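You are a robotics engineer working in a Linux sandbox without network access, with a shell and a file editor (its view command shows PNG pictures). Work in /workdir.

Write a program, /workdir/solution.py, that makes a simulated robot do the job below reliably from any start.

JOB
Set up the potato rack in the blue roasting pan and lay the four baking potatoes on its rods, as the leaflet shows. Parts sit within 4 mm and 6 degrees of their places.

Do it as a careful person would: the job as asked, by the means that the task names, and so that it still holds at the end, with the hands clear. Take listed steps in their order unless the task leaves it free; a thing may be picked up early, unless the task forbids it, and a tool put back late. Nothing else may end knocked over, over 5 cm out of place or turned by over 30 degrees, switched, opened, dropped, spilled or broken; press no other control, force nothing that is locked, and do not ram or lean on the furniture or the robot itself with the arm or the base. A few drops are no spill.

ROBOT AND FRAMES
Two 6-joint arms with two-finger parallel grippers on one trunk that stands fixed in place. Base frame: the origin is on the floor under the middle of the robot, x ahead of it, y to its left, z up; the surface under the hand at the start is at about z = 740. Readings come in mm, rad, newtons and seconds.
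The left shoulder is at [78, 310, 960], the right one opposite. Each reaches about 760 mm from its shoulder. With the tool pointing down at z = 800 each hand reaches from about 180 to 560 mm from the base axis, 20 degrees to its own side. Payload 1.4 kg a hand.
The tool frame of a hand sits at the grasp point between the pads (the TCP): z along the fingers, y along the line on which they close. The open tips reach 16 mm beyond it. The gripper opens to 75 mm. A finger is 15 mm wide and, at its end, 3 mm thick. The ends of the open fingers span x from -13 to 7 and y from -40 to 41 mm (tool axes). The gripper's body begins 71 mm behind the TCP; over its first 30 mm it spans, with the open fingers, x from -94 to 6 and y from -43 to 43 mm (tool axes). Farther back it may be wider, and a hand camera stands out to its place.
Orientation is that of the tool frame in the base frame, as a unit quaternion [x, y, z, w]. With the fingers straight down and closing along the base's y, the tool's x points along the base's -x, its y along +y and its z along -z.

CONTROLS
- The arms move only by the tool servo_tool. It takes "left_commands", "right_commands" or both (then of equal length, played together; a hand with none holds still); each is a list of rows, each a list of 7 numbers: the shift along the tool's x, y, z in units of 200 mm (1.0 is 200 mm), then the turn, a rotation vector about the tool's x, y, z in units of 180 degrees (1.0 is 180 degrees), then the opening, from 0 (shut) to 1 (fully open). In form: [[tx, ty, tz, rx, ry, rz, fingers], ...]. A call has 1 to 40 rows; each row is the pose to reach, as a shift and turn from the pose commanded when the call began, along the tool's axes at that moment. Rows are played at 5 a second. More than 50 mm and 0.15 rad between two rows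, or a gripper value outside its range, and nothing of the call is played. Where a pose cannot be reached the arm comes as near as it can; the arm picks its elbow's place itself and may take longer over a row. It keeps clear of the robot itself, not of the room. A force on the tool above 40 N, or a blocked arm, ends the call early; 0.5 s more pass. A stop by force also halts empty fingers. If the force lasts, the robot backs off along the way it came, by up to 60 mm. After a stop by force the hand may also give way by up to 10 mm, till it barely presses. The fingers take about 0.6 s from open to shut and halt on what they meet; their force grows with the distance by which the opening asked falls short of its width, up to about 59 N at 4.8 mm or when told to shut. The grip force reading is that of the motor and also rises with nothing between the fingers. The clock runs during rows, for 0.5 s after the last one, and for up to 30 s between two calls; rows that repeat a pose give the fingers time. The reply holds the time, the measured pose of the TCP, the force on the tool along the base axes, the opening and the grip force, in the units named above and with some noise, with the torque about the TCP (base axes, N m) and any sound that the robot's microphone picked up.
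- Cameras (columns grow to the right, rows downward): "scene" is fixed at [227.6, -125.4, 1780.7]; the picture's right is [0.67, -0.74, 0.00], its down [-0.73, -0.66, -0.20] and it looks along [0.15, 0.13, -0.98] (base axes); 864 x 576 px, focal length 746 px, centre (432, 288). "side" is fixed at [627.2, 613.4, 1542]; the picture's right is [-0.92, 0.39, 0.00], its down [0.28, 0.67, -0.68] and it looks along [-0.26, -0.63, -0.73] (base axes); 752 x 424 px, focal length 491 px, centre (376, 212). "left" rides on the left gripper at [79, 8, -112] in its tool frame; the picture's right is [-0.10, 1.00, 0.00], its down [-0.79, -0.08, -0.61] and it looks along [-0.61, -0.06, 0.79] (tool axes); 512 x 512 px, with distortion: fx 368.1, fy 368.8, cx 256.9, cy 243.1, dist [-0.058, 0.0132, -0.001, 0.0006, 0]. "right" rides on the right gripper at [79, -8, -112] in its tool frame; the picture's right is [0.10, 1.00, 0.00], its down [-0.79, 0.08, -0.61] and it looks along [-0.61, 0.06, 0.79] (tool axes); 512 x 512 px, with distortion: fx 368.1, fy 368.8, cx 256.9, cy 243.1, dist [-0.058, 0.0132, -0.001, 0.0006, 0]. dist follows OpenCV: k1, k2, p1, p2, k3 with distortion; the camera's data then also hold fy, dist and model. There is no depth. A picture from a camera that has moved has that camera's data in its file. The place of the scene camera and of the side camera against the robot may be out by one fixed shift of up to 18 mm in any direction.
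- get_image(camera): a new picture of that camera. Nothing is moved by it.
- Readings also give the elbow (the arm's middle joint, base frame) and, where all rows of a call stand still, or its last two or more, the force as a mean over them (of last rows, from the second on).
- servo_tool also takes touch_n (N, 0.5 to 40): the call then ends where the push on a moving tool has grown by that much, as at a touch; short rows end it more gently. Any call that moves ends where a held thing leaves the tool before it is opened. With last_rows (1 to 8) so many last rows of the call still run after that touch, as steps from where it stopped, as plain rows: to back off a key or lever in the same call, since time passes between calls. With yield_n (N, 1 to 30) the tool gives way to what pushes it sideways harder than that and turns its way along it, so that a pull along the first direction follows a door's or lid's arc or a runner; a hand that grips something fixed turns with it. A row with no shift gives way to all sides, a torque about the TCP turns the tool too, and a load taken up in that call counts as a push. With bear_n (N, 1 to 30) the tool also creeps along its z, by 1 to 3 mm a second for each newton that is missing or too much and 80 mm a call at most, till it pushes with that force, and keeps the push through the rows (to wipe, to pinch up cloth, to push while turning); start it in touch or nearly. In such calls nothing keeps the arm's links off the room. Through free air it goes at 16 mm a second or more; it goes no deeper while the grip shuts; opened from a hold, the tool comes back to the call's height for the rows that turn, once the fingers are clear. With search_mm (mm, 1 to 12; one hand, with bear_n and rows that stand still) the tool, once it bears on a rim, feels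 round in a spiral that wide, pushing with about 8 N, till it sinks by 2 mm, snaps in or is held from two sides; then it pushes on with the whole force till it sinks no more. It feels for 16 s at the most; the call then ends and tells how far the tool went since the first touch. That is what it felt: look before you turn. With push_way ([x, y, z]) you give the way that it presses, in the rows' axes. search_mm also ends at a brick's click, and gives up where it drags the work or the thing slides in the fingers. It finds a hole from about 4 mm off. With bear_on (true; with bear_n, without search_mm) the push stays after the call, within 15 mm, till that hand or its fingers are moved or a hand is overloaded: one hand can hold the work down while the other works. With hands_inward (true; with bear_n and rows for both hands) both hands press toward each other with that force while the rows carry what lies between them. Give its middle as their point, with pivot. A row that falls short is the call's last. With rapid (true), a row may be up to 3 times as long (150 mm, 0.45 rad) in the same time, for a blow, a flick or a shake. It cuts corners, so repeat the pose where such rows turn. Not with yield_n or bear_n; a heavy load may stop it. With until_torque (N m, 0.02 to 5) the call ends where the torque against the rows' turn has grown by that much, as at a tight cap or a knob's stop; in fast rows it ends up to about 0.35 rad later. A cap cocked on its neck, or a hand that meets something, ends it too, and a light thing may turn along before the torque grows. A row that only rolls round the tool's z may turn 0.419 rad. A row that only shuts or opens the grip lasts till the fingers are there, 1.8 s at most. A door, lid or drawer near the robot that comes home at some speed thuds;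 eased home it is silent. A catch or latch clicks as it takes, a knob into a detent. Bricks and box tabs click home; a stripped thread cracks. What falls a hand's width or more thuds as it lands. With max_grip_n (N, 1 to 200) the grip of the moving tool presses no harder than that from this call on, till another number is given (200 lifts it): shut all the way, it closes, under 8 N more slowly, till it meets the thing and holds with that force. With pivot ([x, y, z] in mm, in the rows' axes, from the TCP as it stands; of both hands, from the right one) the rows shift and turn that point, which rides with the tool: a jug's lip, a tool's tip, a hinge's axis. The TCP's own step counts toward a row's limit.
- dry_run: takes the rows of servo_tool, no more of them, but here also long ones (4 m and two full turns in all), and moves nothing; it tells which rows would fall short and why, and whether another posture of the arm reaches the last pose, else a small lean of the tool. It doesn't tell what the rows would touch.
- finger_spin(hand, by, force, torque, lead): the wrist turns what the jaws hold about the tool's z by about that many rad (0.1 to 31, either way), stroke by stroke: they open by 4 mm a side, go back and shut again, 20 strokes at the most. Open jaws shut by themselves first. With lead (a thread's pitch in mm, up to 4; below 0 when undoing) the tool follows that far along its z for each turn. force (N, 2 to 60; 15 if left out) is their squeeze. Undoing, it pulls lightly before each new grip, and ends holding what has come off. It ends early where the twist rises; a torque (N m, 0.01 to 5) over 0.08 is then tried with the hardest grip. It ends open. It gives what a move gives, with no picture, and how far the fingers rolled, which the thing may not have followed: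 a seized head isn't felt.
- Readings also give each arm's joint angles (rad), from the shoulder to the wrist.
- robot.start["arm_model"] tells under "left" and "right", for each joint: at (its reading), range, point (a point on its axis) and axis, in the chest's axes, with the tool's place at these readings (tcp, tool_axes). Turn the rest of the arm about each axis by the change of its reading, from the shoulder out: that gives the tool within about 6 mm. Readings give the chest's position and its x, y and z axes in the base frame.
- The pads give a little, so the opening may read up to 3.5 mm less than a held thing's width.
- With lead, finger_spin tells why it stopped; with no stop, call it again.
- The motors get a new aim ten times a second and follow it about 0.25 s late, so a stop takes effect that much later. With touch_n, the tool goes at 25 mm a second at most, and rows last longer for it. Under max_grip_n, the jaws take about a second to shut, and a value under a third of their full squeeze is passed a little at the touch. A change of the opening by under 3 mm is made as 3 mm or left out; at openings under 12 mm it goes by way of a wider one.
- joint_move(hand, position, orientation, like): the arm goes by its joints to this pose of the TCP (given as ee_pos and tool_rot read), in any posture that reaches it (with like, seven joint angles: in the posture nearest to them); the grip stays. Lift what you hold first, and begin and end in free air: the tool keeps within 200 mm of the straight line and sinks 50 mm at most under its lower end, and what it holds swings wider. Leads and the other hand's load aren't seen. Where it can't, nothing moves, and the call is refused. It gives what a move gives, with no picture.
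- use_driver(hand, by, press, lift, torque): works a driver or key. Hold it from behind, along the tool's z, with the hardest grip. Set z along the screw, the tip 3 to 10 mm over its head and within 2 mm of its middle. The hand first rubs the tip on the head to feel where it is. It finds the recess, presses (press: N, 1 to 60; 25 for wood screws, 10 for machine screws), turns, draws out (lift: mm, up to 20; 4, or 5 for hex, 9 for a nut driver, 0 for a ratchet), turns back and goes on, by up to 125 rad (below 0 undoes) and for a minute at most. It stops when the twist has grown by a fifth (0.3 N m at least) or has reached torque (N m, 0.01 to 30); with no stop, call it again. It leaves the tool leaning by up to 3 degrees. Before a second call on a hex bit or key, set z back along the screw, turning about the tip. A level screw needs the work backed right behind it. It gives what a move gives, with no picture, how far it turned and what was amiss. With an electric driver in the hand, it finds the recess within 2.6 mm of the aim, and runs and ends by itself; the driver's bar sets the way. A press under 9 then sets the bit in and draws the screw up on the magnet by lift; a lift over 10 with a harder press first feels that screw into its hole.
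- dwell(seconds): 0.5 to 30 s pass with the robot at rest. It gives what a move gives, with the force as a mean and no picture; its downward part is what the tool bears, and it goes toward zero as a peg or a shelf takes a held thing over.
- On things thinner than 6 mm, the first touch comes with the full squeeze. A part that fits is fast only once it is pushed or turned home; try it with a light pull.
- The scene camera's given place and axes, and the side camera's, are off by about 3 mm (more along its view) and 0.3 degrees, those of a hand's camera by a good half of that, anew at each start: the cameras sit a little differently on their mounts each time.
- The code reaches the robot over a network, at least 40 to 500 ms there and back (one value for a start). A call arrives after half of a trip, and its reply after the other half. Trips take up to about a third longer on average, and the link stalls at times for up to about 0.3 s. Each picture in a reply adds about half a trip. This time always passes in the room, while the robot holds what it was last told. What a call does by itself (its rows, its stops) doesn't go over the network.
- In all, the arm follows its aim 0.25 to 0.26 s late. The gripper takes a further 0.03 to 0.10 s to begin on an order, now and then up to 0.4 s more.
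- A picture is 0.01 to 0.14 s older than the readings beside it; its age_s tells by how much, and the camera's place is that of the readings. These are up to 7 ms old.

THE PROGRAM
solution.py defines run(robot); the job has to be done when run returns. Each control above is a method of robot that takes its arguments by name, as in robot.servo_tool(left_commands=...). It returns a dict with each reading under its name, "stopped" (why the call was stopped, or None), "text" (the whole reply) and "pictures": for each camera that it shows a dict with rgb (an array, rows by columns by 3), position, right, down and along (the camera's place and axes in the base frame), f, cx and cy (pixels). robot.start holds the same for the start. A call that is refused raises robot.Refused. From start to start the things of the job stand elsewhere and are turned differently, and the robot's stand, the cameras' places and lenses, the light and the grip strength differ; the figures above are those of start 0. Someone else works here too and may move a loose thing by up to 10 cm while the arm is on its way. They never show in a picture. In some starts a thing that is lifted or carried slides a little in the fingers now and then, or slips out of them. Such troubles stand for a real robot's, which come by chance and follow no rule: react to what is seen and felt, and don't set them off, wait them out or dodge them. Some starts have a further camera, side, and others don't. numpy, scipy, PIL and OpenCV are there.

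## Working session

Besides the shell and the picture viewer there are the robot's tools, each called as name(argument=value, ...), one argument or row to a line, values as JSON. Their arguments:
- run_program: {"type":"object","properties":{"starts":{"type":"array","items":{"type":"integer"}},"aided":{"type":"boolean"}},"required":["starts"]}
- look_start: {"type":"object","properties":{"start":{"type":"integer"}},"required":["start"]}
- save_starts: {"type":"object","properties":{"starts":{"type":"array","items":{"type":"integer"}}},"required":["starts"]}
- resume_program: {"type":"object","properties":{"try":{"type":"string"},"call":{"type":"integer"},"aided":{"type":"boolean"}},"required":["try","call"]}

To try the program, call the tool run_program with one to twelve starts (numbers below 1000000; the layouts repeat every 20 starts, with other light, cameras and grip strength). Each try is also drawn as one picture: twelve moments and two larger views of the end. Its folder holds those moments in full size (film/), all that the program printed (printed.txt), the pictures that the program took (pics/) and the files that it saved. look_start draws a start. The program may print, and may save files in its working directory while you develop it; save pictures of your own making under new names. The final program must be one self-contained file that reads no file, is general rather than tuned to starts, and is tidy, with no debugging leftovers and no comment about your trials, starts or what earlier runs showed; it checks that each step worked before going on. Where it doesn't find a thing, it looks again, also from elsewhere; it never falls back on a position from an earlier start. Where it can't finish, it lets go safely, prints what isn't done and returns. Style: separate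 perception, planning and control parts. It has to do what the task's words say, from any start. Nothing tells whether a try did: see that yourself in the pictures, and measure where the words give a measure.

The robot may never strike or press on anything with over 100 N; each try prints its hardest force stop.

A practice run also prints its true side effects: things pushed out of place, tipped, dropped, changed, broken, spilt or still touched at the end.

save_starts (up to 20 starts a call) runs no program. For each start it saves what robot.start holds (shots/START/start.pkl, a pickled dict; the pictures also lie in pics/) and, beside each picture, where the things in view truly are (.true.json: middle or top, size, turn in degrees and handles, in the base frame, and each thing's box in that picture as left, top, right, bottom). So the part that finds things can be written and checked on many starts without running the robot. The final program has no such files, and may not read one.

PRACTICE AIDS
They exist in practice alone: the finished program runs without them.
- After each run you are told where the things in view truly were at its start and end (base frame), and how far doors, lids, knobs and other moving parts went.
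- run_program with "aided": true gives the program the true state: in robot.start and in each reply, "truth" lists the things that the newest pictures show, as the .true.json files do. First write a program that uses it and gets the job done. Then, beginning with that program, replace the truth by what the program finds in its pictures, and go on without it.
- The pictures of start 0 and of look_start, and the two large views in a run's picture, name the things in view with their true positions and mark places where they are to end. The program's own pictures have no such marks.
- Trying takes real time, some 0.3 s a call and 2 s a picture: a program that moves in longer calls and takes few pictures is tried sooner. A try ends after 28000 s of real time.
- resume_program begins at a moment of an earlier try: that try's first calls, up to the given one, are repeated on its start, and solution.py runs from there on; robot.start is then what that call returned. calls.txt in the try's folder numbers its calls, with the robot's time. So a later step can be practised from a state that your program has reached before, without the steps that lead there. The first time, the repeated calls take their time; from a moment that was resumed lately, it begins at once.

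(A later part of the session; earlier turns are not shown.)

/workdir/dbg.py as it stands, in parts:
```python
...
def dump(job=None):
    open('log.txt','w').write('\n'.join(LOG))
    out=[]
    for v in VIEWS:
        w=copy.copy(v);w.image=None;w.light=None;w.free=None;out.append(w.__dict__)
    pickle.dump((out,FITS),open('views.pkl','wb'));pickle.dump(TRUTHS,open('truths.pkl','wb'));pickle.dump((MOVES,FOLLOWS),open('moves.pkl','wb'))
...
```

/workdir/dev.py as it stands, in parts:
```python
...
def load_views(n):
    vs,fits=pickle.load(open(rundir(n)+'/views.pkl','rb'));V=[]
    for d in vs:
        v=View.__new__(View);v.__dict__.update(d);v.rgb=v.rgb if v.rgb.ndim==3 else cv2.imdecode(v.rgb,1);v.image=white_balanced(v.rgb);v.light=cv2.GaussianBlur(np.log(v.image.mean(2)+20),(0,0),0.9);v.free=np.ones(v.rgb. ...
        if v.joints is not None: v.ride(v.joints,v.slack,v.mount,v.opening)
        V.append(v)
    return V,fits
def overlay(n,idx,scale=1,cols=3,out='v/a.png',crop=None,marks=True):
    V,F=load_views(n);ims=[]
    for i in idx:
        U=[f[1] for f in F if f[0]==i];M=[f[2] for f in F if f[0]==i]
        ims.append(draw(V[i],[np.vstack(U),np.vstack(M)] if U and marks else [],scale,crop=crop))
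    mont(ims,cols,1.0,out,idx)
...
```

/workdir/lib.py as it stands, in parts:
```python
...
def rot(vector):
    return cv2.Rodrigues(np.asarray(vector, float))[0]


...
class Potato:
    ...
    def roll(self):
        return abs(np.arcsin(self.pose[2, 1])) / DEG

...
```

```bash
cd /workdir && cat > judge.py <<'E'
import numpy as np,glob,re,sys,collections
np.set_printoptions(precision=1,suppress=True,linewidth=200)
num=lambda l:[float(x) for x in re.findall(r'-?\d+\.?\d*(?:e-?\d+)?',l)]
R=[]
for f in sorted(sum([glob.glob('runs/%s_*/log.txt'%r) for r in sys.argv[1:]],[])):
    n=collections.Counter();dropped=False;roll={}
    for l in open(f):
        if l.startswith('INJECT drop'): dropped=True
        if l.startswith('MOVE '): v=num(l);p=(int(v[1]),int(v[2]));n[p]=0;roll[p]=v[4]
        if l.startswith('laid') and 'TRUE' in l:
            v=num(l);p=(int(v[1]),int(v[2]))
            if len(v)==14 and np.hypot(v[9],v[10])<12 and n[p]<3 and not dropped: R.append(dict(f=f[5:-8],p=p,n=n[p],rot=np.array(v[3:6]),pos=np.array(v[6:9]),t=np.array(v[9:]),fits='True' in l,roll=roll.get(p)))
            n[p]+=1
if __name__=='__main__':
  for k in range(3):
    S=[m for m in R if m['n']==k and m['roll']==0];rot=np.array([m['rot'] for m in S]);pos=np.array([m['pos'] for m in S]);t=np.array([m['t'] for m in S])
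    print(k,len(S),'pos err',(pos-t[:,:3]).mean(0),(pos-t[:,:3]).std(0),'yaw err %.1f %.1f'%((rot[:,2]-t[:,3]).mean(),(rot[:,2]-t[:,3]).std()),'rot',rot.mean(0),rot.std(0),'true',t.mean(0),t.std(0))
  for m in R:
    t=m['t'];bad=np.linalg.norm(t[:3])>4 or np.hypot(t[3],t[4])>5.5
    if m['n']==0 and m['roll']==0 and (bad or not m['fits']): print(m['f'],m['p'],m['rot'],m['pos'],t,'fits' if m['fits'] else 'unfit','BAD'*int(bad))
E
python3 judge.py 026 027 033 038
```

```text
0 167 pos err [ 1.6  0.2 -0.8] [0.8 0.8 0.7] yaw err -0.5 0.7 rot [0.7 2.5 1.3] [2.1 2.2 1.4] true [-0.5 -0.5  0.2  1.8  2.5] [0.9 1.5 0.4 1.2 1.4]
1 119 pos err [ 1.4  0.3 -0.7] [1.  1.1 1.1] yaw err -0.4 0.8 rot [0.4 2.4 1.4] [2.1 2.3 1.3] true [-0.5 -0.4  0.2  1.8  2.5] [0.9 1.3 0.4 1.1 1.2]
2 71 pos err [ 1.1  0.4 -0.5] [1.1 1.6 1.4] yaw err -0.5 0.8 rot [0.1 2.1 1.2] [2.5 2.5 1.5] true [-0.3 -0.3  0.1  1.7  2.7] [0.9 1.5 0.4 1.3 1.3]
026_start44 (-38, -52) [-0.4 -0.2  0.6] [ 2.8 -3.1 -1.8] [ 0.8 -3.   0.   1.   2. ] unfit 
026_start44 (-38, 52) [2.7 5.1 3.2] [ 1.  -0.9 -1.4] [-0.7 -1.   1.   3.   4. ] unfit 
026_start44 (-38, 52) [1.3 5.8 2.2] [ 0.7 -3.2 -1.8] [-0.6 -4.   0.   2.   3. ] unfit BAD
026_start44 (-38, 52) [0.9 5.7 2.1] [ 0.6 -4.  -1.9] [-1.6 -4.   0.   3.   3. ] unfit BAD
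026_start46 (-38, -52) [3.8 5.2 2.2] [ 1.8 -1.6 -1.4] [-1.9 -0.6  1.   2.   4. ] unfit 
026_start46 (38, 52) [-1.   0.7  0.2] [1.2 3.4 1.6] [-0.1  0.7  0.   0.   0. ] unfit 
026_start46 (38, 52) [0.8 3.9 0.8] [-0.1  2.9  2.1] [-1.1  0.7  0.   1.   4. ] unfit 
026_start48 (-38, 52) [2.9 4.9 3.1] [ 1.1  0.1 -0.5] [0. 1. 0. 3. 4.] unfit 
026_start48 (-38, 52) [4.2 5.4 1.9] [ 1.8  0.  -0.7] [0. 1. 0. 2. 5.] unfit 
026_start48 (-38, 52) [4.  5.3 2.1] [ 1.8 -0.1 -0.8] [0. 1. 0. 2. 5.] unfit 
026_start48 (-38, 52) [4.  5.2 2.7] [ 1.9 -0.6 -0.8] [0. 0. 0. 3. 5.] unfit BAD
026_start48 (-38, 52) [4.2 5.2 2.5] [ 2.  -0.7 -0.7] [1. 0. 1. 3. 5.] unfit BAD
027_start11 (-38, 52) [-9.2 -2.  -6.8] [ 2.5  0.5 -2.2] [ 1.4  0.4 -1.  -5.  10. ] unfit BAD
027_start50 (38, 52) [-0.3  3.3 -0. ] [ 1.1  3.1 -0.2] [0. 2. 0. 1. 2.] unfit 
027_start52 (-38, -52) [ 1.1 -0.9  1.4] [ 1.  -3.6 -1.1] [ 0. -4.  0.  2.  2.] unfit 
027_start55 (-38, -52) [2.6 5.9 2.8] [ 0.7  0.1 -0.5] [-0.9  0.7  1.   3.   3. ] unfit 
027_start55 (-38, -52) [3.3 5.8 3.4] [ 1.3 -1.4 -1. ] [-0.9 -0.3  1.   3.   3. ] unfit 
027_start55 (-38, -52) [2.6 6.  3.1] [ 0.8  0.3 -1.2] [-0.9  0.7  1.   3.   3. ] unfit 
027_start55 (-38, -52) [2.8 6.2 2.8] [ 1.2  0.6 -1. ] [-0.9  1.7  0.   3.   3. ] unfit 
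027_start56 (-38, -52) [2.  5.7 2.3] [-0.   2.9  0.3] [-0.8  3.7  1.   2.   3. ] unfit 
027_start57 (38, -52) [-0.8 -0.3  2.6] [ 1.7 -3.2 -0.4] [-1.1 -2.6  0.   3.   1. ] unfit 
027_start58 (38, 52) [-0.5  3.6  3.2] [ 1.4  2.7 -0.1] [0. 2. 0. 4. 2.] unfit 
027_start58 (-38, -52) [5.8 4.7 1.6] [ 1.9  1.1 -0.2] [0. 0. 1. 2. 4.] unfit 
033_start60 (-38, -52) [-0.1 -0.1  0.9] [ 2.3 -5.  -2.1] [-0.  -4.7  0.   2.   2. ] unfit BAD
033_start64 (-38, 52) [-3.  -0.3  1.4] [ 2.3 -2.6 -0.4] [ 1.4 -3.8  0.   2.   3. ] unfit BAD
033_start65 (38, 52) [-4.8 -1.3 -2.4] [ 3.3  1.1 -0.4] [ 1.  0.  0. -1.  5.] unfit 
033_start67 (38, 52) [-5.8 -1.8 -4.2] [ 1.7 -0.1 -0.2] [ 1.5 -1.1  0.  -3.   6. ] unfit BAD
033_start67 (-38, 52) [1.5 3.1 1.4] [-0.5 -3.8  0.7] [-0.5 -3.6  0.   2.   3. ] unfit 
038_start78 (38, 52) [-4.5 -0.1  1.1] [ 4.  -0.7 -0.5] [ 2. -1.  0.  2.  4.] unfit 
038_start79 (-38, 52) [-2.4 -3.2 -7.2] [-0.7  2.3 -3. ] [-3.  1. -1. -5. 10.] unfit BAD
```

```bash
cd /workdir && grep -v "^   fit" runs/038_start79/log.txt | awk '/^MOVE /{p=1} p' | grep -E "^(MOVE|aligned|sunk|settled|laid|TROUBLE)" | head -64 | cut -c1-130
```

```text
MOVE left 2 (38, 52) pitch 32 roll 0 cost 1.0
aligned 1 66 [ 1.31  0.26  0.38  0.55 -0.84 -0.76]
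sunk [-1.76 -1.03  1.95 -0.77  0.95  0.74]
aligned 1 64 [-0.22  0.04 -1.39  0.36  0.32  0.44]
sunk [-0.38 -1.56  1.81 -0.84 -0.15 -0.42]
aligned 1 64 [-0.28 -0.21 -1.72  0.45  0.3   0.62]
sunk [-0.43 -1.02  2.48 -0.85 -0.11 -0.63]
settled [-1.99 -1.13 -1.54 -1.42  0.27  0.41] ('TRUE', [1.0, -2.0, 0.0], 1, 2)
laid 82 (38, 52) [-3.17 -1.29  0.85] [ 2.52 -1.16 -0.65] True ('TRUE', [1.0, -2.0, 0.0], 1, 2)
MOVE left 1 (-38, 52) pitch 32 roll 0 cost 0.1
aligned 0 65 [-0.77 -0.18 -1.29 -0.01  0.05  0.09]
sunk [ 0.87  0.49  1.26  0.15 -0.11 -0.11]
settled [ 0.8  -0.47  0.91  2.2   4.01  0.72] ('TRUE', [-1.0, -1.0, 0.0], 2, 3)
laid 90 (-38, 52) [3.   5.08 2.25] [ 0.09 -1.15 -0.34] True ('TRUE', [-1.0, -1.0, 0.0], 2, 3)
MOVE right 1 (38, -52) pitch 32 roll 0 cost 0.7
aligned 1 75 [-1.27 -0.2  -0.71  0.59 -0.25  0.15]
sunk [ 0.2   3.35  5.45  0.43  0.54 -0.1 ]
aligned 1 76 [ 0.17 -0.04  1.6   0.72 -0.38 -0.07]
sunk [-1.    2.29  5.79 -0.07  0.59  0.09]
aligned 1 76 [-0.73  0.06  0.61  0.12  0.08 -0.02]
sunk [-0.04  1.9   6.51  0.56  0.12  0.03]
aligned 0 77 [ 1.4  -0.26  1.25 -0.19  0.08  0.53]
sunk [-2.33  2.78  6.22  1.    0.18 -0.51]
aligned 1 77 [-1.18 -0.55 -0.57 -1.01  1.02 -0.44]
sunk [-0.04  3.88  5.67  2.05 -0.75  0.52]
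TROUBLE the potatoes the potato doesn't come down between the rods 105
aligned 1 75 [-0.95 -0.2  -1.1   0.18 -0.16 -0.56]
sunk [-0.31  3.45  5.56  0.68  0.45  0.59]
aligned 1 76 [ 0.84 -0.13  0.42  0.4  -0.43  0.73]
sunk [-2.34  4.28  5.62  0.77  0.88 -0.76]
aligned 1 76 [ 0.83 -0.21 -0.62 -0.2  -0.46  0.5 ]
sunk [-2.3   3.05  6.42  1.07  0.78 -0.49]
aligned 0 75 [ 0.31  0.36 -1.04  0.49 -0.09 -0.06]
sunk [-1.15  2.18  5.42  0.28  0.32  0.06]
aligned 1 75 [ 0.28  0.09 -1.35  0.55  0.28  0.84]
sunk [-1.23  2.27  6.3   0.19  0.02 -0.89]
TROUBLE the potatoes the potato doesn't come down between the rods 116
laid 119 (38, 52) [-10.86  -3.1   -4.93] [ 2.5  -1.72 -0.96] False ('TRUE', [2.0, -2.0, -1.0], -5, 10)
MOVE right 1 (-38, 52) pitch 32 roll 0 cost 0.2
aligned 0 71 [ 0.94  0.25  1.25  0.16  1.17 -0.28]
sunk [-1.08 -0.04  0.47 -0.07 -1.12  0.28]
settled [-1.36 -2.66 -3.64 -1.81 -2.12 -5.98] ('TRUE', [-3.0, 1.0, -1.0], -5, 10)
laid 127 (-38, 52) [-2.36 -3.2  -7.18] [-0.69  2.3  -3.  ] False ('TRUE', [-3.0, 1.0, -1.0], -5, 10)
MOVE right 1 (38, -52) pitch 38 roll 0 cost 0.9
aligned 0 66 [ 0.96 -0.41  1.51 -0.21  1.74  0.65]
sunk [-1.32  1.53  2.66  0.57 -1.64 -0.65]
aligned 1 65 [1.28 0.53 2.21 0.49 0.89 0.18]
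sunk [-1.45  0.01  0.79 -0.35 -0.84 -0.22]
settled [-1.87 -2.32 -1.8   4.48  0.08  1.93] ('TRUE', [-3.0, 1.0, 0.0], 3, 3)
laid 137 (38, -52) [4.15 0.45 1.54] [ 0.21  1.23 -2.6 ] True ('TRUE', [-3.0, 1.0, 0.0], 3, 3)
laid 137 (38, 52) [-10.5   -3.24  -5.88] [ 1.76 -2.23 -1.26] False ('TRUE', [2.0, -2.0, -1.0], -5, 10)
MOVE left 2 (38, 52) pitch 50 roll 0 cost 2.6
aligned 3 41 [-0.96  0.06  0.49  0.71 -0.59 -0.5 ]
sunk [-0.06 -3.1   0.91 -0.91  0.67  0.49]
aligned 3 32 [ 0.41  0.48 -1.19 -0.85  0.23  0.96]
sunk [-0.94 -1.84  0.76  0.74 -0.18 -0.93]
aligned 2 37 [ 0.53 -0.06  1.92 -1.02 -0.01 -0.2 ]
sunk [-1.67 -1.46  0.48  0.54  0.39  0.07]
aligned 0 42 [-0.16 -0.74  2.96 -0.33 -0.55 -0.58]
sunk [-1.1  -2.59  1.53 -0.63  0.92  0.57]
aligned 1 38 [-0.58 -0.16  0.32 -0.37 -0.15 -1.19]
sunk [-0.18 -1.74  0.55  0.21  0.23  1.16]
TROUBLE the potatoes the potato doesn't come down between the rods 157
aligned 1 39 [-0.33 -0.51  2.57  0.82 -1.44  0.06]
```

```bash
cd /workdir && grep -v "^   fit" runs/038_start79/log.txt | awk '/^MOVE right 1 \(38, -52\) pitch 32/{p=1} p' | head -26 | cut -c1-130; cat dev.py | head -60; cat mont.py
```

```text
MOVE right 1 (38, -52) pitch 32 roll 0 cost 0.7
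potato 91 True [ 0.3  -3.04  0.94 -0.24 -0.45 -1.94]
potato 92 True [-0.46 -0.21  1.4  -0.01 -0.2   0.3 ]
potato 93 True [ 1.46 -1.28  1.58 -2.64 -0.6   0.89]
potato 94 True [-1.22  0.45 -1.66  0.07 -1.46 -0.38]
rack seen 94 197 0.86 [ 0.17 -1.64 -0.67 -0.39 -0.32 -0.6 ]
potato 95 True [-0.4   0.46 -0.4  -3.27  1.32 -1.7 ]
rack seen 95 149 0.78 [-0.45 -0.11  2.04  0.02 -0.12  0.13]
potato 96 True [ 1.04 -1.07  0.69 -0.47  0.3   1.31]
rack seen 96 186 0.72 [-0.56  0.27 -0.26  0.    0.07 -0.01]
potato 97 True [-0.31  0.37 -0.52  0.19 -0.51 -0.43]
rack seen 97 191 0.76 [-0.11  0.16  0.07  0.02  0.05  0.07]
aligned 1 75 [-1.27 -0.2  -0.71  0.59 -0.25  0.15]
sunk [ 0.2   3.35  5.45  0.43  0.54 -0.1 ]
potato 98 True [-0.15  0.14 -0.23  0.11 -0.25 -0.18]
rack seen 98 195 0.75 [ 0.02  0.04 -0.88  0.03  0.03 -0.13]
potato 99 True [ 0.33 -0.31  0.52 -0.32  0.55  0.29]
rack seen 99 198 0.77 [ 0.38 -0.51  0.14 -0.   -0.13 -0.06]
aligned 1 76 [ 0.17 -0.04  1.6   0.72 -0.38 -0.07]
sunk [-1.    2.29  5.79 -0.07  0.59  0.09]
potato 100 True [-0.28  0.31 -0.33  0.22 -0.28 -0.34]
rack seen 100 192 0.75 [-0.19  0.24  0.04 -0.01  0.07  0.07]
potato 101 True [ 0.22 -0.32  0.29 -0.14  0.24  0.42]
rack seen 101 208 0.81 [-0.09 -0.07 -0.47  0.    0.03  0.06]
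aligned 1 76 [-0.73  0.06  0.61  0.12  0.08 -0.02]
sunk [-0.04  1.9   6.51  0.56  0.12  0.03]
from lib import *
import pickle
from mont import mont
np.set_printoptions(precision=2,suppress=True,linewidth=170)
def draw(view,uvs,scale=1,cols=((0,255,0),(0,0,255),(0,255,255),(255,0,255),(255,255,0))*3,crop=None):
    im=cv2.resize(view.rgb[:,:,::-1].copy(),None,fx=scale,fy=scale,interpolation=cv2.INTER_CUBIC)
    for uv,c in zip(uvs,cols):
        for p in uv:
            if np.abs(p).max()<5000:
                x,y=(int(v) for v in np.round((p+0.5)*scale-0.5));cv2.rectangle(im,(x,y),(x+(scale>1),y+(scale>1)),c,-1)
    return im if crop is None else im[crop[1]*scale:crop[3]*scale,crop[0]*scale:crop[2]*scale]
def old_views(run,start):
    st=pickle.load(open(f'shots/{start}/start.pkl','rb'));ch={h:Chain(st,h) for h in HANDS};V=[];prev={}
    for t,c,r,last,cmd in pickle.load(open(f'runs/{run}/log.pkl','rb')):
        v=View(r['pictures'][c]);v.name=c;v.tag=t
        if c in HANDS:
            v.joints=read_joints(ch[c],last,c);v.mount=inv(ch[c].forward(v.joints))@v.given;v.opening=last[c+'_gripper_width']
        V.append(v)
    return ch,V
def old_views(run,start):
    st=pickle.load(open(f'shots/{start}/start.pkl','rb'));ch={h:Chain(st,h) for h in HANDS};V=[];prev={}
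    for t,c,r,last,cmd in pickle.load(open(f'runs/{run}/log.pkl','rb')):
        v=View(c,r['pictures'][c]);v.tag=t
        if c in HANDS:
            q=read_joints(ch[c],last,c);v.opening=last[c+'_gripper_width'];pq=prev.get(c,q);prev[c]=q;v.ride(q,np.clip((q-pq)/(0.3*DEG),-1,1),inv(ch[c].forward(q))@v.given,v.opening)
        V.append(v)
    return ch,V
def tw(T):
    t=to_twist(T);return np.r_[t[:3],t[3:]/DEG]
def show(v,shapes,T,scale=2,crop=None,reach=3):
    U=[];M=[]
    for sh in shapes:
        p,uv,n=sh.outline(v,T)
        if len(p): o,ok=sh.match(v,uv,n,reach);U.append(uv);M.append((uv+n*o[:,None])[ok])
    return draw(v,[np.vstack(U),np.vstack(M)] if U else [],scale,crop=crop)
import json
def truth(i,name): return [x for x in json.load(open(f'shots/{i}/pics/000_scene.true.json'))['things'] if x['name']==name]
import glob
def rundir(n): return glob.glob(f'runs/{n:03d}_*' if isinstance(n,int) else f'runs/{n[0]:03d}_start{n[1]}')[0]
def load_views(n):
    vs,fits=pickle.load(open(rundir(n)+'/views.pkl','rb'));V=[]
    for d in vs:
        v=View.__new__(View);v.__dict__.update(d);v.rgb=v.rgb if v.rgb.ndim==3 else cv2.imdecode(v.rgb,1);v.image=white_balanced(v.rgb);v.light=cv2.GaussianBlur(np.log(v.image.mean(2)+20),(0,0),0.9);v.free=np.ones(v.rgb.shape[:2],bool)
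        if v.joints is not None: v.ride(v.joints,v.slack,v.mount,v.opening)
        V.append(v)
    return V,fits
def overlay(n,idx,scale=1,cols=3,out='v/a.png',crop=None,marks=True):
    V,F=load_views(n);ims=[]
    for i in idx:
        U=[f[1] for f in F if f[0]==i];M=[f[2] for f in F if f[0]==i]
        ims.append(draw(V[i],[np.vstack(U),np.vstack(M)] if U and marks else [],scale,crop=crop))
    mont(ims,cols,1.0,out,idx)
def follows(n,a=0,b=None):
    M,F=pickle.load(open(rundir(n)+'/moves.pkl','rb'))
    for k,f in list(enumerate(F))[a:b]:
        print(k,f['hand'][0],f['n'],'want',(f['goal']-f['a0'])/DEG,'miss',(f['a1']-f['goal'])/DEG,'aim-r',(f['aim']-f['r1'])/DEG,'droop',f['droop']/DEG)
import cv2,numpy as np,sys
def mont(files,cols,scale=1.0,out='v/m.png',labels=None):
    ims=[]
    for i,f in enumerate(files):
        im=cv2.imread(f) if isinstance(f,str) else f
        im=cv2.resize(im,None,fx=scale,fy=scale,interpolation=cv2.INTER_AREA if scale<1 else cv2.INTER_CUBIC)
        if labels: cv2.putText(im,str(labels[i]),(5,20),0,0.7,(0,255,255),2)
        ims.append(im)
    h=max(i.shape[0] for i in ims);w=max(i.shape[1] for i in ims)
    rows=(len(ims)+cols-1)//cols
    M=np.zeros((rows*h,cols*w,3),np.uint8)
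    for i,im in enumerate(ims):
        r,c=divmod(i,cols);M[r*h:r*h+im.shape[0],c*w:c*w+im.shape[1]]=im
    cv2.imwrite(out,M)
```

```bash
cd /workdir && python3 -c "
from dev import *
overlay((38,79),[91,92,93,94,95,97],cols=3)
V,F=load_views((38,79))
for i in (91,92,93,95,97,98):
    t=V[i].truth;t=t['things'] if isinstance(t,dict) else t
    print(i,V[i].opening,[(x['centre'],x['yaw'],x['tilt']) for x in t if 'potato' in x['name'] and x['centre'][2]>780])
"
```

```text
91 67.8 [([530.0, 15.0, 808.0], -88.0, 3), ([608.0, 14.0, 808.0], 91.0, 2)]
92 67.8 [([530.0, 15.0, 808.0], -88.0, 3), ([608.0, 14.0, 808.0], 91.0, 2)]
93 50.4 [([528.0, 15.0, 861.0], -87.0, 1), ([608.0, 14.0, 808.0], 91.0, 2)]
95 49.4 [([613.0, -86.0, 842.0], -89.0, 3), ([608.0, 14.0, 808.0], 91.0, 2)]
97 49.4 [([608.0, -88.0, 817.0], -88.0, 1), ([608.0, 14.0, 808.0], 91.0, 2)]
98 49.4 [([610.0, -88.0, 816.0], -88.0, 2), ([608.0, 14.0, 808.0], 91.0, 2)]
```

View /workdir/v/a.png

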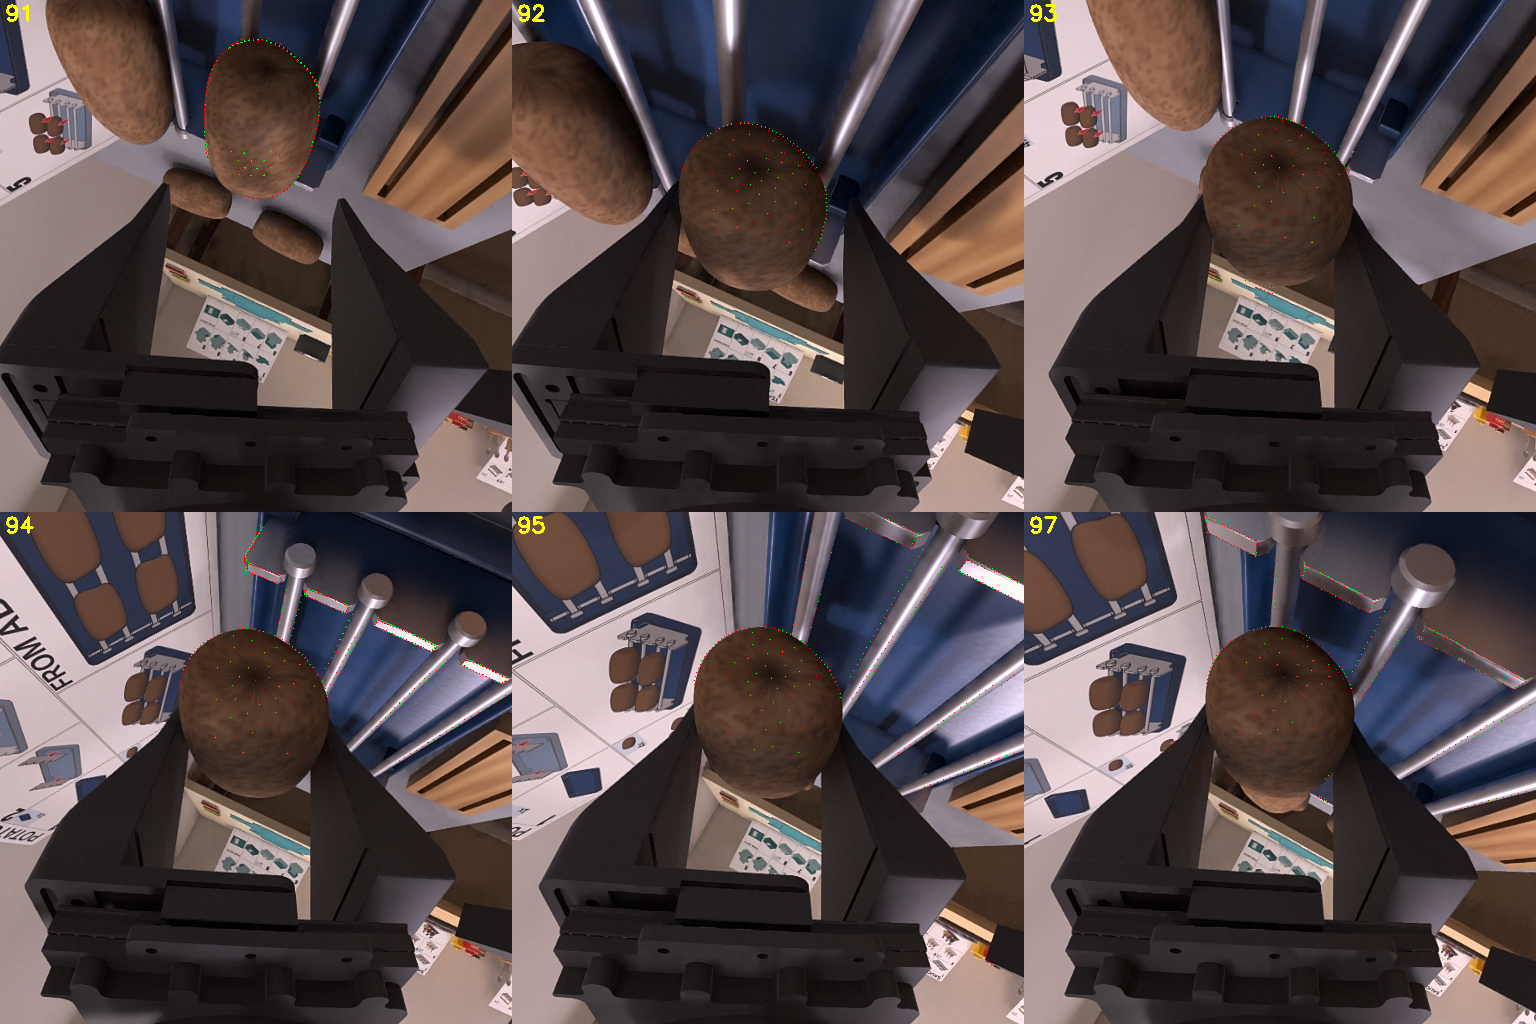

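```bash
cd /workdir && cat > lays3.py <<'E'
import numpy as np,glob,re,sys,pickle,os
np.set_printoptions(precision=1,suppress=True,linewidth=200)
num=lambda l:[float(x) for x in re.findall(r'-?\d+\.?\d*(?:e-?\d+)?',l)]
R=[]
for f in sorted(sum([glob.glob('runs/%s_*/log.txt'%r) for r in sys.argv[1:]],[])):
    c=f[:-7]+'poses.pkl'
    if not os.path.exists(c):
        vs,_=pickle.load(open(f[:-7]+'views.pkl','rb'));pickle.dump([(d['pose']@np.linalg.inv(d['mount']) if d['mount'] is not None else None,d.get('truth'),d['opening']) for d in vs],open(c,'wb'))
    P=pickle.load(open(c,'rb'));m=None;dropped=False
    for l in open(f):
        if l.startswith('INJECT drop'): dropped=True
        if l.startswith('MOVE '): v=num(l);m=dict(f=f[5:-8].replace('start',''),hand=l.split()[1][0],place=(int(v[1]),int(v[2])),pitch=v[3],roll=v[4],S=[],A=[],d=[],views=[])
        if not m or dropped: continue
        if l.startswith('potato '): v=num(l);m['d'].append(v[1:]);m['views'].append(int(v[0]))
        if l.startswith('aligned'): m['elbow']=num(l)[1];m['A'].append(num(l)[2:])
        if l.startswith('sunk'):
            m['S'].append(num(l));T,t,o=P[m['views'][-1]];t=t['things'] if isinstance(t,dict) else t
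            if len(m['S'])==1:
                pan=[x for x in t if 'pan' in x['name']];yaw=np.radians(pan[0]['yaw']+90) if pan else 0
                y=T[:3,1]*np.sign(T[0,1]);m['lean']=np.degrees(np.arcsin(y[2]));m['open']=o
                p=min([x for x in t if 'potato' in x['name']],key=lambda x:np.linalg.norm(np.array(x['centre'])-T[:3,3]));m['ori']=int(np.sign(p['yaw']))
                m['slip']=np.sum(m['d'][2:],0)[3:];R.append(m)
        if l.startswith('laid') and m['S'] and str(m['place']) in l and 'seen' not in m:
            v=num(l);m['seen']=np.array(v[3:6]);m['true']=np.array(v[9:])
if __name__=='__main__':
    R=[m for m in R if m['roll']==0];print(len(R))
    for ori in (1,-1):
      for lo,hi in ((-30,5),(5,10),(10,14),(14,17),(17,20),(20,40)):
        S=[m for m in R if m['ori']==ori and lo<m['lean']<=hi]
        if not S: continue
        s=np.array([m['S'][0] for m in S]);a=np.array([m['A'][0] for m in S]);out=-(s[:,1]+a[:,1])*ori;seen=np.array([m['seen'] for m in S if 'seen' in m])
        print(ori,(lo,hi),len(S),'far',sum(m['place'][0]>0 for m in S),'tries %.1f'%np.mean([len(m['S']) for m in S]),'z %.1f %.1f'%(s[:,2].mean(),s[:,2].std()),'outward %.1f %.1f'%(out.mean(),out.std()),'slip',np.mean([m['slip'] for m in S],0),'sd %.1f'%np.std([m['slip'][0] for m in S]),'open %.1f'%np.mean([m['open'] for m in S]),'roll %.1f %.1f'%(seen[:,0].mean(),seen[:,0].std()),'<-2.5:',(seen[:,0]<-2.5).sum())
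E
python3 lays3.py 026 027 033 038
```

```text
169
1 (-30, 5) 11 far 2 tries 1.2 z 1.4 0.7 outward 0.5 0.4 slip [-0.2  0.6  0.4] sd 0.8 open 52.9 roll 0.3 1.2 <-2.5: 0
1 (5, 10) 19 far 11 tries 1.9 z 1.2 0.8 outward 0.7 0.9 slip [-0.3  0.4  0.3] sd 0.6 open 52.6 roll -1.0 2.6 <-2.5: 4
1 (10, 14) 18 far 11 tries 1.6 z 1.3 1.0 outward 0.7 0.4 slip [ 0.2 -0.3  0.5] sd 0.7 open 51.8 roll 0.3 1.3 <-2.5: 0
1 (14, 17) 17 far 12 tries 1.8 z 1.3 1.1 outward 0.6 0.7 slip [0.3 0.5 0.5] sd 0.7 open 51.2 roll -0.4 2.1 <-2.5: 2
1 (17, 20) 18 far 16 tries 1.7 z 1.2 0.9 outward 0.6 0.7 slip [0.5 0.  0.1] sd 1.1 open 50.3 roll -0.8 1.5 <-2.5: 2
1 (20, 40) 20 far 14 tries 1.4 z 1.7 1.8 outward 0.7 1.0 slip [ 3.3 -0.2 -5.2] sd 6.5 open 49.2 roll 0.2 1.8 <-2.5: 1
-1 (-30, 5) 52 far 0 tries 2.1 z 1.3 0.9 outward 0.8 0.9 slip [-0.1 -0.2  0.4] sd 0.6 open 52.9 roll 2.2 1.4 <-2.5: 0
-1 (5, 10) 7 far 0 tries 2.0 z 0.8 0.5 outward 0.6 0.7 slip [-3.8  1.3  1.6] sd 2.9 open 52.5 roll 2.1 1.1 <-2.5: 0
-1 (10, 14) 3 far 0 tries 1.3 z 0.7 1.0 outward 0.1 0.8 slip [-3.  -0.3  0.9] sd 2.3 open 51.9 roll 3.5 1.6 <-2.5: 0
-1 (14, 17) 2 far 1 tries 1.0 z 0.5 0.0 outward 0.6 0.4 slip [-2.4 -0.4  1.3] sd 1.9 open 50.9 roll 0.4 2.8 <-2.5: 0
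-1 (17, 20) 1 far 1 tries 2.0 z 2.7 0.0 outward 1.1 0.0 slip [-1.8 -2.9 -0.7] sd 0.0 open 49.6 roll 4.2 0.0 <-2.5: 0Traceback (most recent call last):
  File "/workdir/lays3.py", line 32, in <module>
    print(ori,(lo,hi),len(S),'far',sum(m['place'][0]>0 for m in S),'tries %.1f'%np.mean([len(m['S']) for m in S]),'z %.1f %.1f'%(s[:,2].mean(),s[:,2].std()),'outward %.1f %.1f'%(out.mean(),out.std()),'slip',np.mean([m['slip'] for m in S],0),'sd %.1f'%np.std([m['slip'][0] for m in S]),'open %.1f'%np.mean([m['open'] for m in S]),'roll %.1f %.1f'%(seen[:,0].mean(),seen[:,0].std()),'<-2.5:',(seen[:,0]<-2.5).sum())
                                                                                                                                                                                                                                                                                                                                                           ~~~~^^^^^
IndexError: too many indices for array: array is 1-dimensional, but 2 were indexed
```

```bash
cd /workdir && cat > l4.py <<'E'
from lays3 import *
for m in R:
    if m['roll']==0 and (abs(m['slip'][0])>2.4 or m['lean']>21): print(m['f'],m['hand'],m['place'],'o',m['ori'],'p',int(m['pitch']),'e',int(m['elbow']),'lean %.0f'%m['lean'],'op',m['open'],'slips',np.array(m['d'])[2:6,3],'z',np.array(m['S'])[:3,2],m.get('true'))
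S=[m for m in R if m['roll']==0]
for h,sg in (('l',1),('r',-1)):
  for lo,hi in ((0,45),(45,55),(55,65),(65,120)):
    d=np.array([(np.array(s[:2])+a[:2])*m['ori'] for m in S if m['hand']==h and lo<m['elbow']<=hi for s,a in zip(m['S'],m['A']) if s[2]<3])
    if len(d): print(h,lo,hi,len(d),'pan dx %.2f %.2f dy %.2f %.2f'%(-d[:,1].mean(),d[:,1].std(),d[:,0].mean(),d[:,0].std()))
E
python3 l4.py 026 027 033 038
```

```text
026_43 l (38, -52) o 1 p 38 e 63 lean 18 op 50.2 slips [ 0.4  3.7 -0.2  0.1] z [1.8] [-1.  0.  0.  2.  3.]
026_44 r (-38, 52) o -1 p 32 e 73 lean 10 op 52.4 slips [ 0.3 -0.2  0.5 -1.8] z [0.8 4.6 3.5] [-0.6 -4.   0.   2.   3. ]
026_44 r (-38, 52) o -1 p 25 e 62 lean 7 op 52.7 slips [ 1.3 -5.9 -4.6 -0.1] z [-0.1] [-1.6 -4.   0.   3.   3. ]
026_44 l (-38, 52) o -1 p 32 e 64 lean 11 op 51.5 slips [ 0.8  0.1 -0.  -4. ] z [1.8 0.3] [0.2 0.1 0.  3.  4. ]
027_45 r (38, 52) o 1 p 50 e 68 lean 28 op 47.9 slips [ 0.4 17.2 13.   0.5] z [-0.1] [-1.  1.  0.  2.  2.]
027_45 r (38, -52) o 1 p 25 e 59 lean 21 op 49.4 slips [ 3.7  0.2 -0.2 -0.2] z [7.  4.6] [ 0. -3.  0.  4.  1.]
027_50 r (38, 52) o 1 p 44 e 59 lean 27 op 48.5 slips [ 0.3  4.3  0.  -0.2] z [-0.1] [0. 2. 0. 1. 2.]
027_50 r (38, 52) o 1 p 50 e 52 lean 24 op 49.4 slips [6.5 0.1 0.1 0.1] z [5.2 5.  5.5] [ 0. -2.  0.  1.  2.]
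027_50 l (-38, -52) o 1 p 50 e 58 lean 21 op 49.7 slips [ 0.1  0.1  0.  -0.3] z [1.] [-1.  0.  0.  2.  3.]
027_52 l (38, 52) o 1 p 44 e 53 lean 22 op 49.6 slips [ 0.1  0.2  0.1 -0.1] z [0.6] [-2.  1.  0.  4.  2.]
027_53 r (38, 52) o 1 p 38 e 65 lean 15 op 51.1 slips [-0.   3.3 -0.1 -0.2] z [1.1] [0. 3. 1. 2. 1.]
027_58 l (38, 52) o 1 p 38 e 58 lean 23 op 48.3 slips [-0.   2.5  0.2  1.5] z [2.] [0. 2. 0. 4. 2.]
027_58 l (-38, 52) o 1 p 32 e 66 lean 11 op 51.8 slips [-0.4  2.8 -0.   0.1] z [1.5] [ 0. -2.  1.  2.  0.]
027_58 r (-38, -52) o -1 p 32 e 74 lean 12 op 51.8 slips [-1.1 -0.3 -3.9 -0.2] z [1.] [0. 0. 1. 2. 4.]
033_61 l (38, 52) o 1 p 38 e 59 lean 21 op 49.7 slips [-0.1 -0.1  0.3 -0.1] z [0.9] [ 0. -1.  0.  3.  1.]
033_62 l (38, -52) o 1 p 44 e 48 lean 21 op 48.5 slips [ 0.3 -0.6  0.3 -0.2] z [1.9] [-1.  -2.4  0.   2.   3. ]
033_68 l (38, -52) o 1 p 38 e 72 lean 26 op 48.1 slips [ 0.1  6.3 -0.2  0. ] z [1.8] [ 1. -2.  0.  3.  2.]
033_69 l (-38, 52) o -1 p 32 e 74 lean 5 op 52.5 slips [ 0.2 -3.5  0.1  0.2] z [2.  2.9 3.5] [-1.  0.  1.  2.  3.]
038_74 l (-38, 52) o -1 p 44 e 59 lean 8 op 52.4 slips [-0.2 -2.7 -0.1 -0.1] z [0.8] [-2.  0.  0.  2.  1.]
038_78 r (38, -52) o 1 p 38 e 53 lean 22 op 49.1 slips [ 1.6  0.1  3.2 -0.1] z [-0.9  1.1] [1. 1. 0. 2. 0.]
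038_79 l (38, 52) o 1 p 32 e 64 lean 23 op 49.3 slips [-0.1  2.   0.4 -0.3] z [1.9 1.8 2.5] [ 1. -2.  0.  1.  2.]
038_79 l (-38, 52) o -1 p 32 e 65 lean 8 op 52.2 slips [ 0.1 -0.1 -2.8 -0.1] z [1.3] [-1. -1.  0.  2.  3.]
038_79 r (38, -52) o -1 p 32 e 75 lean 26 op 49.4 slips [-2.6  0.1 -3.3 -0.5] z [5.5 5.8 6.5] None
038_79 r (-38, 52) o -1 p 32 e 71 lean 15 op 50.5 slips [-3.9 -0.8  0.7 -0.3] z [0.5] [-3.  1. -1. -5. 10.]
038_79 l (38, 52) o 1 p 32 e 62 lean 25 op 49.3 slips [ 4.1  0.1  0.1 -0.8] z [4.1 4.6 3.6] [1. 1. 0. 2. 2.]
038_79 l (-38, 52) o -1 p 38 e 65 lean 5 op 52.4 slips [ 0.3 -3.8  0.2  0.1] z [0.9 1.2 1.9] [1. 0. 1. 2. 3.]
l 0 45 17 pan dx 1.64 1.02 dy -0.77 0.56
l 45 55 38 pan dx 0.84 0.89 dy -0.42 0.46
l 55 65 116 pan dx 0.76 0.87 dy -0.40 0.50
l 65 120 13 pan dx 1.44 1.26 dy -0.66 0.68
r 0 45 8 pan dx 0.55 0.70 dy 0.11 0.54
r 45 55 27 pan dx 0.73 0.66 dy 0.23 0.28
r 55 65 21 pan dx 0.63 0.77 dy 0.19 0.26
r 65 120 20 pan dx 0.74 0.58 dy 0.32 0.26
```

```bash
cd /workdir && cat > l5.py <<'E'
from lays3 import *
from scipy.optimize import least_squares
S=[m for m in R if m['roll']==0 and 'seen' in m and len(m['true'])==5 and m['true'][3]>-2 and m['seen'][0]>-4.7]
s=np.array([m['S'][-1] for m in S]);o=np.array([m['ori'] for m in S]);seen=np.array([m['seen'] for m in S]);t=np.array([m['true'] for m in S])
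A=np.c_[np.ones(len(S)),s[:,1],s[:,3],s[:,4],s[:,5],s[:,2],o]
for n,y in (('roll',seen[:,0]),('pitch',seen[:,1]),('yaw',t[:,3]),('tilt',t[:,4])):
    c,*_=np.linalg.lstsq(A,y,rcond=None);r=y-A@c;print(n,'1,y,roll,pitch,yaw,z,ori',c.round(2).tolist(),'+-',(np.sqrt(np.diag(np.linalg.inv(A.T@A)))*r.std()).round(2).tolist(),'res %.2f'%r.std())
for k in (1,-1): print(k,'sunk',s[o==k].mean(0),'tilt hist',np.bincount(t[o==k,4].astype(int)),'yaw hist',np.bincount(t[o==k,3].astype(int)+1),'dxy',t[o==k,:2].mean(0))
S=[m for m in R if 'seen' in m and len(m['true'])==5 and m['true'][4]<13]
seen=np.array([m['seen'] for m in S]);t=np.array([m['true'] for m in S]);o=np.array([m['ori'] for m in S])
f=lambda p:np.hypot(p[0]*(seen[:,0]-p[1]-p[4]*o),p[2]*(seen[:,1]-p[3]))-t[:,4]
r=least_squares(f,[1,0,1,1,0],loss='soft_l1');print(r.x.round(2).tolist(),'res %.2f'%f(r.x).std(),'now %.2f'%f([1,0.5,0.7,1.3,0]).std())
print('yaw',np.polyfit(seen[:,2],t[:,3],1).round(2).tolist())
E
python3 l5.py 026 027 033 038
```

```text
roll 1,y,roll,pitch,yaw,z,ori [1.34, 1.15, -0.43, 0.24, 0.66, -0.16, -0.84] +- [0.16, 0.22, 0.2, 0.18, 0.25, 0.11, 0.13] res 1.29
pitch 1,y,roll,pitch,yaw,z,ori [2.95, 1.03, -0.28, 0.41, 0.28, -0.0, -1.03] +- [0.2, 0.27, 0.25, 0.22, 0.31, 0.13, 0.16] res 1.61
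yaw 1,y,roll,pitch,yaw,z,ori [2.04, -0.03, 0.09, -0.07, 0.79, -0.02, -0.17] +- [0.09, 0.13, 0.12, 0.1, 0.15, 0.06, 0.07] res 0.76
tilt 1,y,roll,pitch,yaw,z,ori [2.54, 0.38, -0.2, 0.02, 0.12, -0.01, -0.42] +- [0.11, 0.16, 0.15, 0.13, 0.18, 0.08, 0.09] res 0.94
1 sunk [-0.2 -0.4  1.2 -0.1  0.1 -0. ] tilt hist [ 8 16 48 24  3] yaw hist [ 0  4 32 46 12  5] dxy [-0.2 -0.7]
-1 sunk [ 0.   0.3  1.1  0.1 -0.1  0. ] tilt hist [ 0  7  6 33 13  5] yaw hist [ 1  0  5 37 20  1] dxy [-0.9 -0.1]
[0.86, 0.57, 0.88, 1.31, -0.71] res 0.78 now 0.92
yaw [0.76, 0.83]
```

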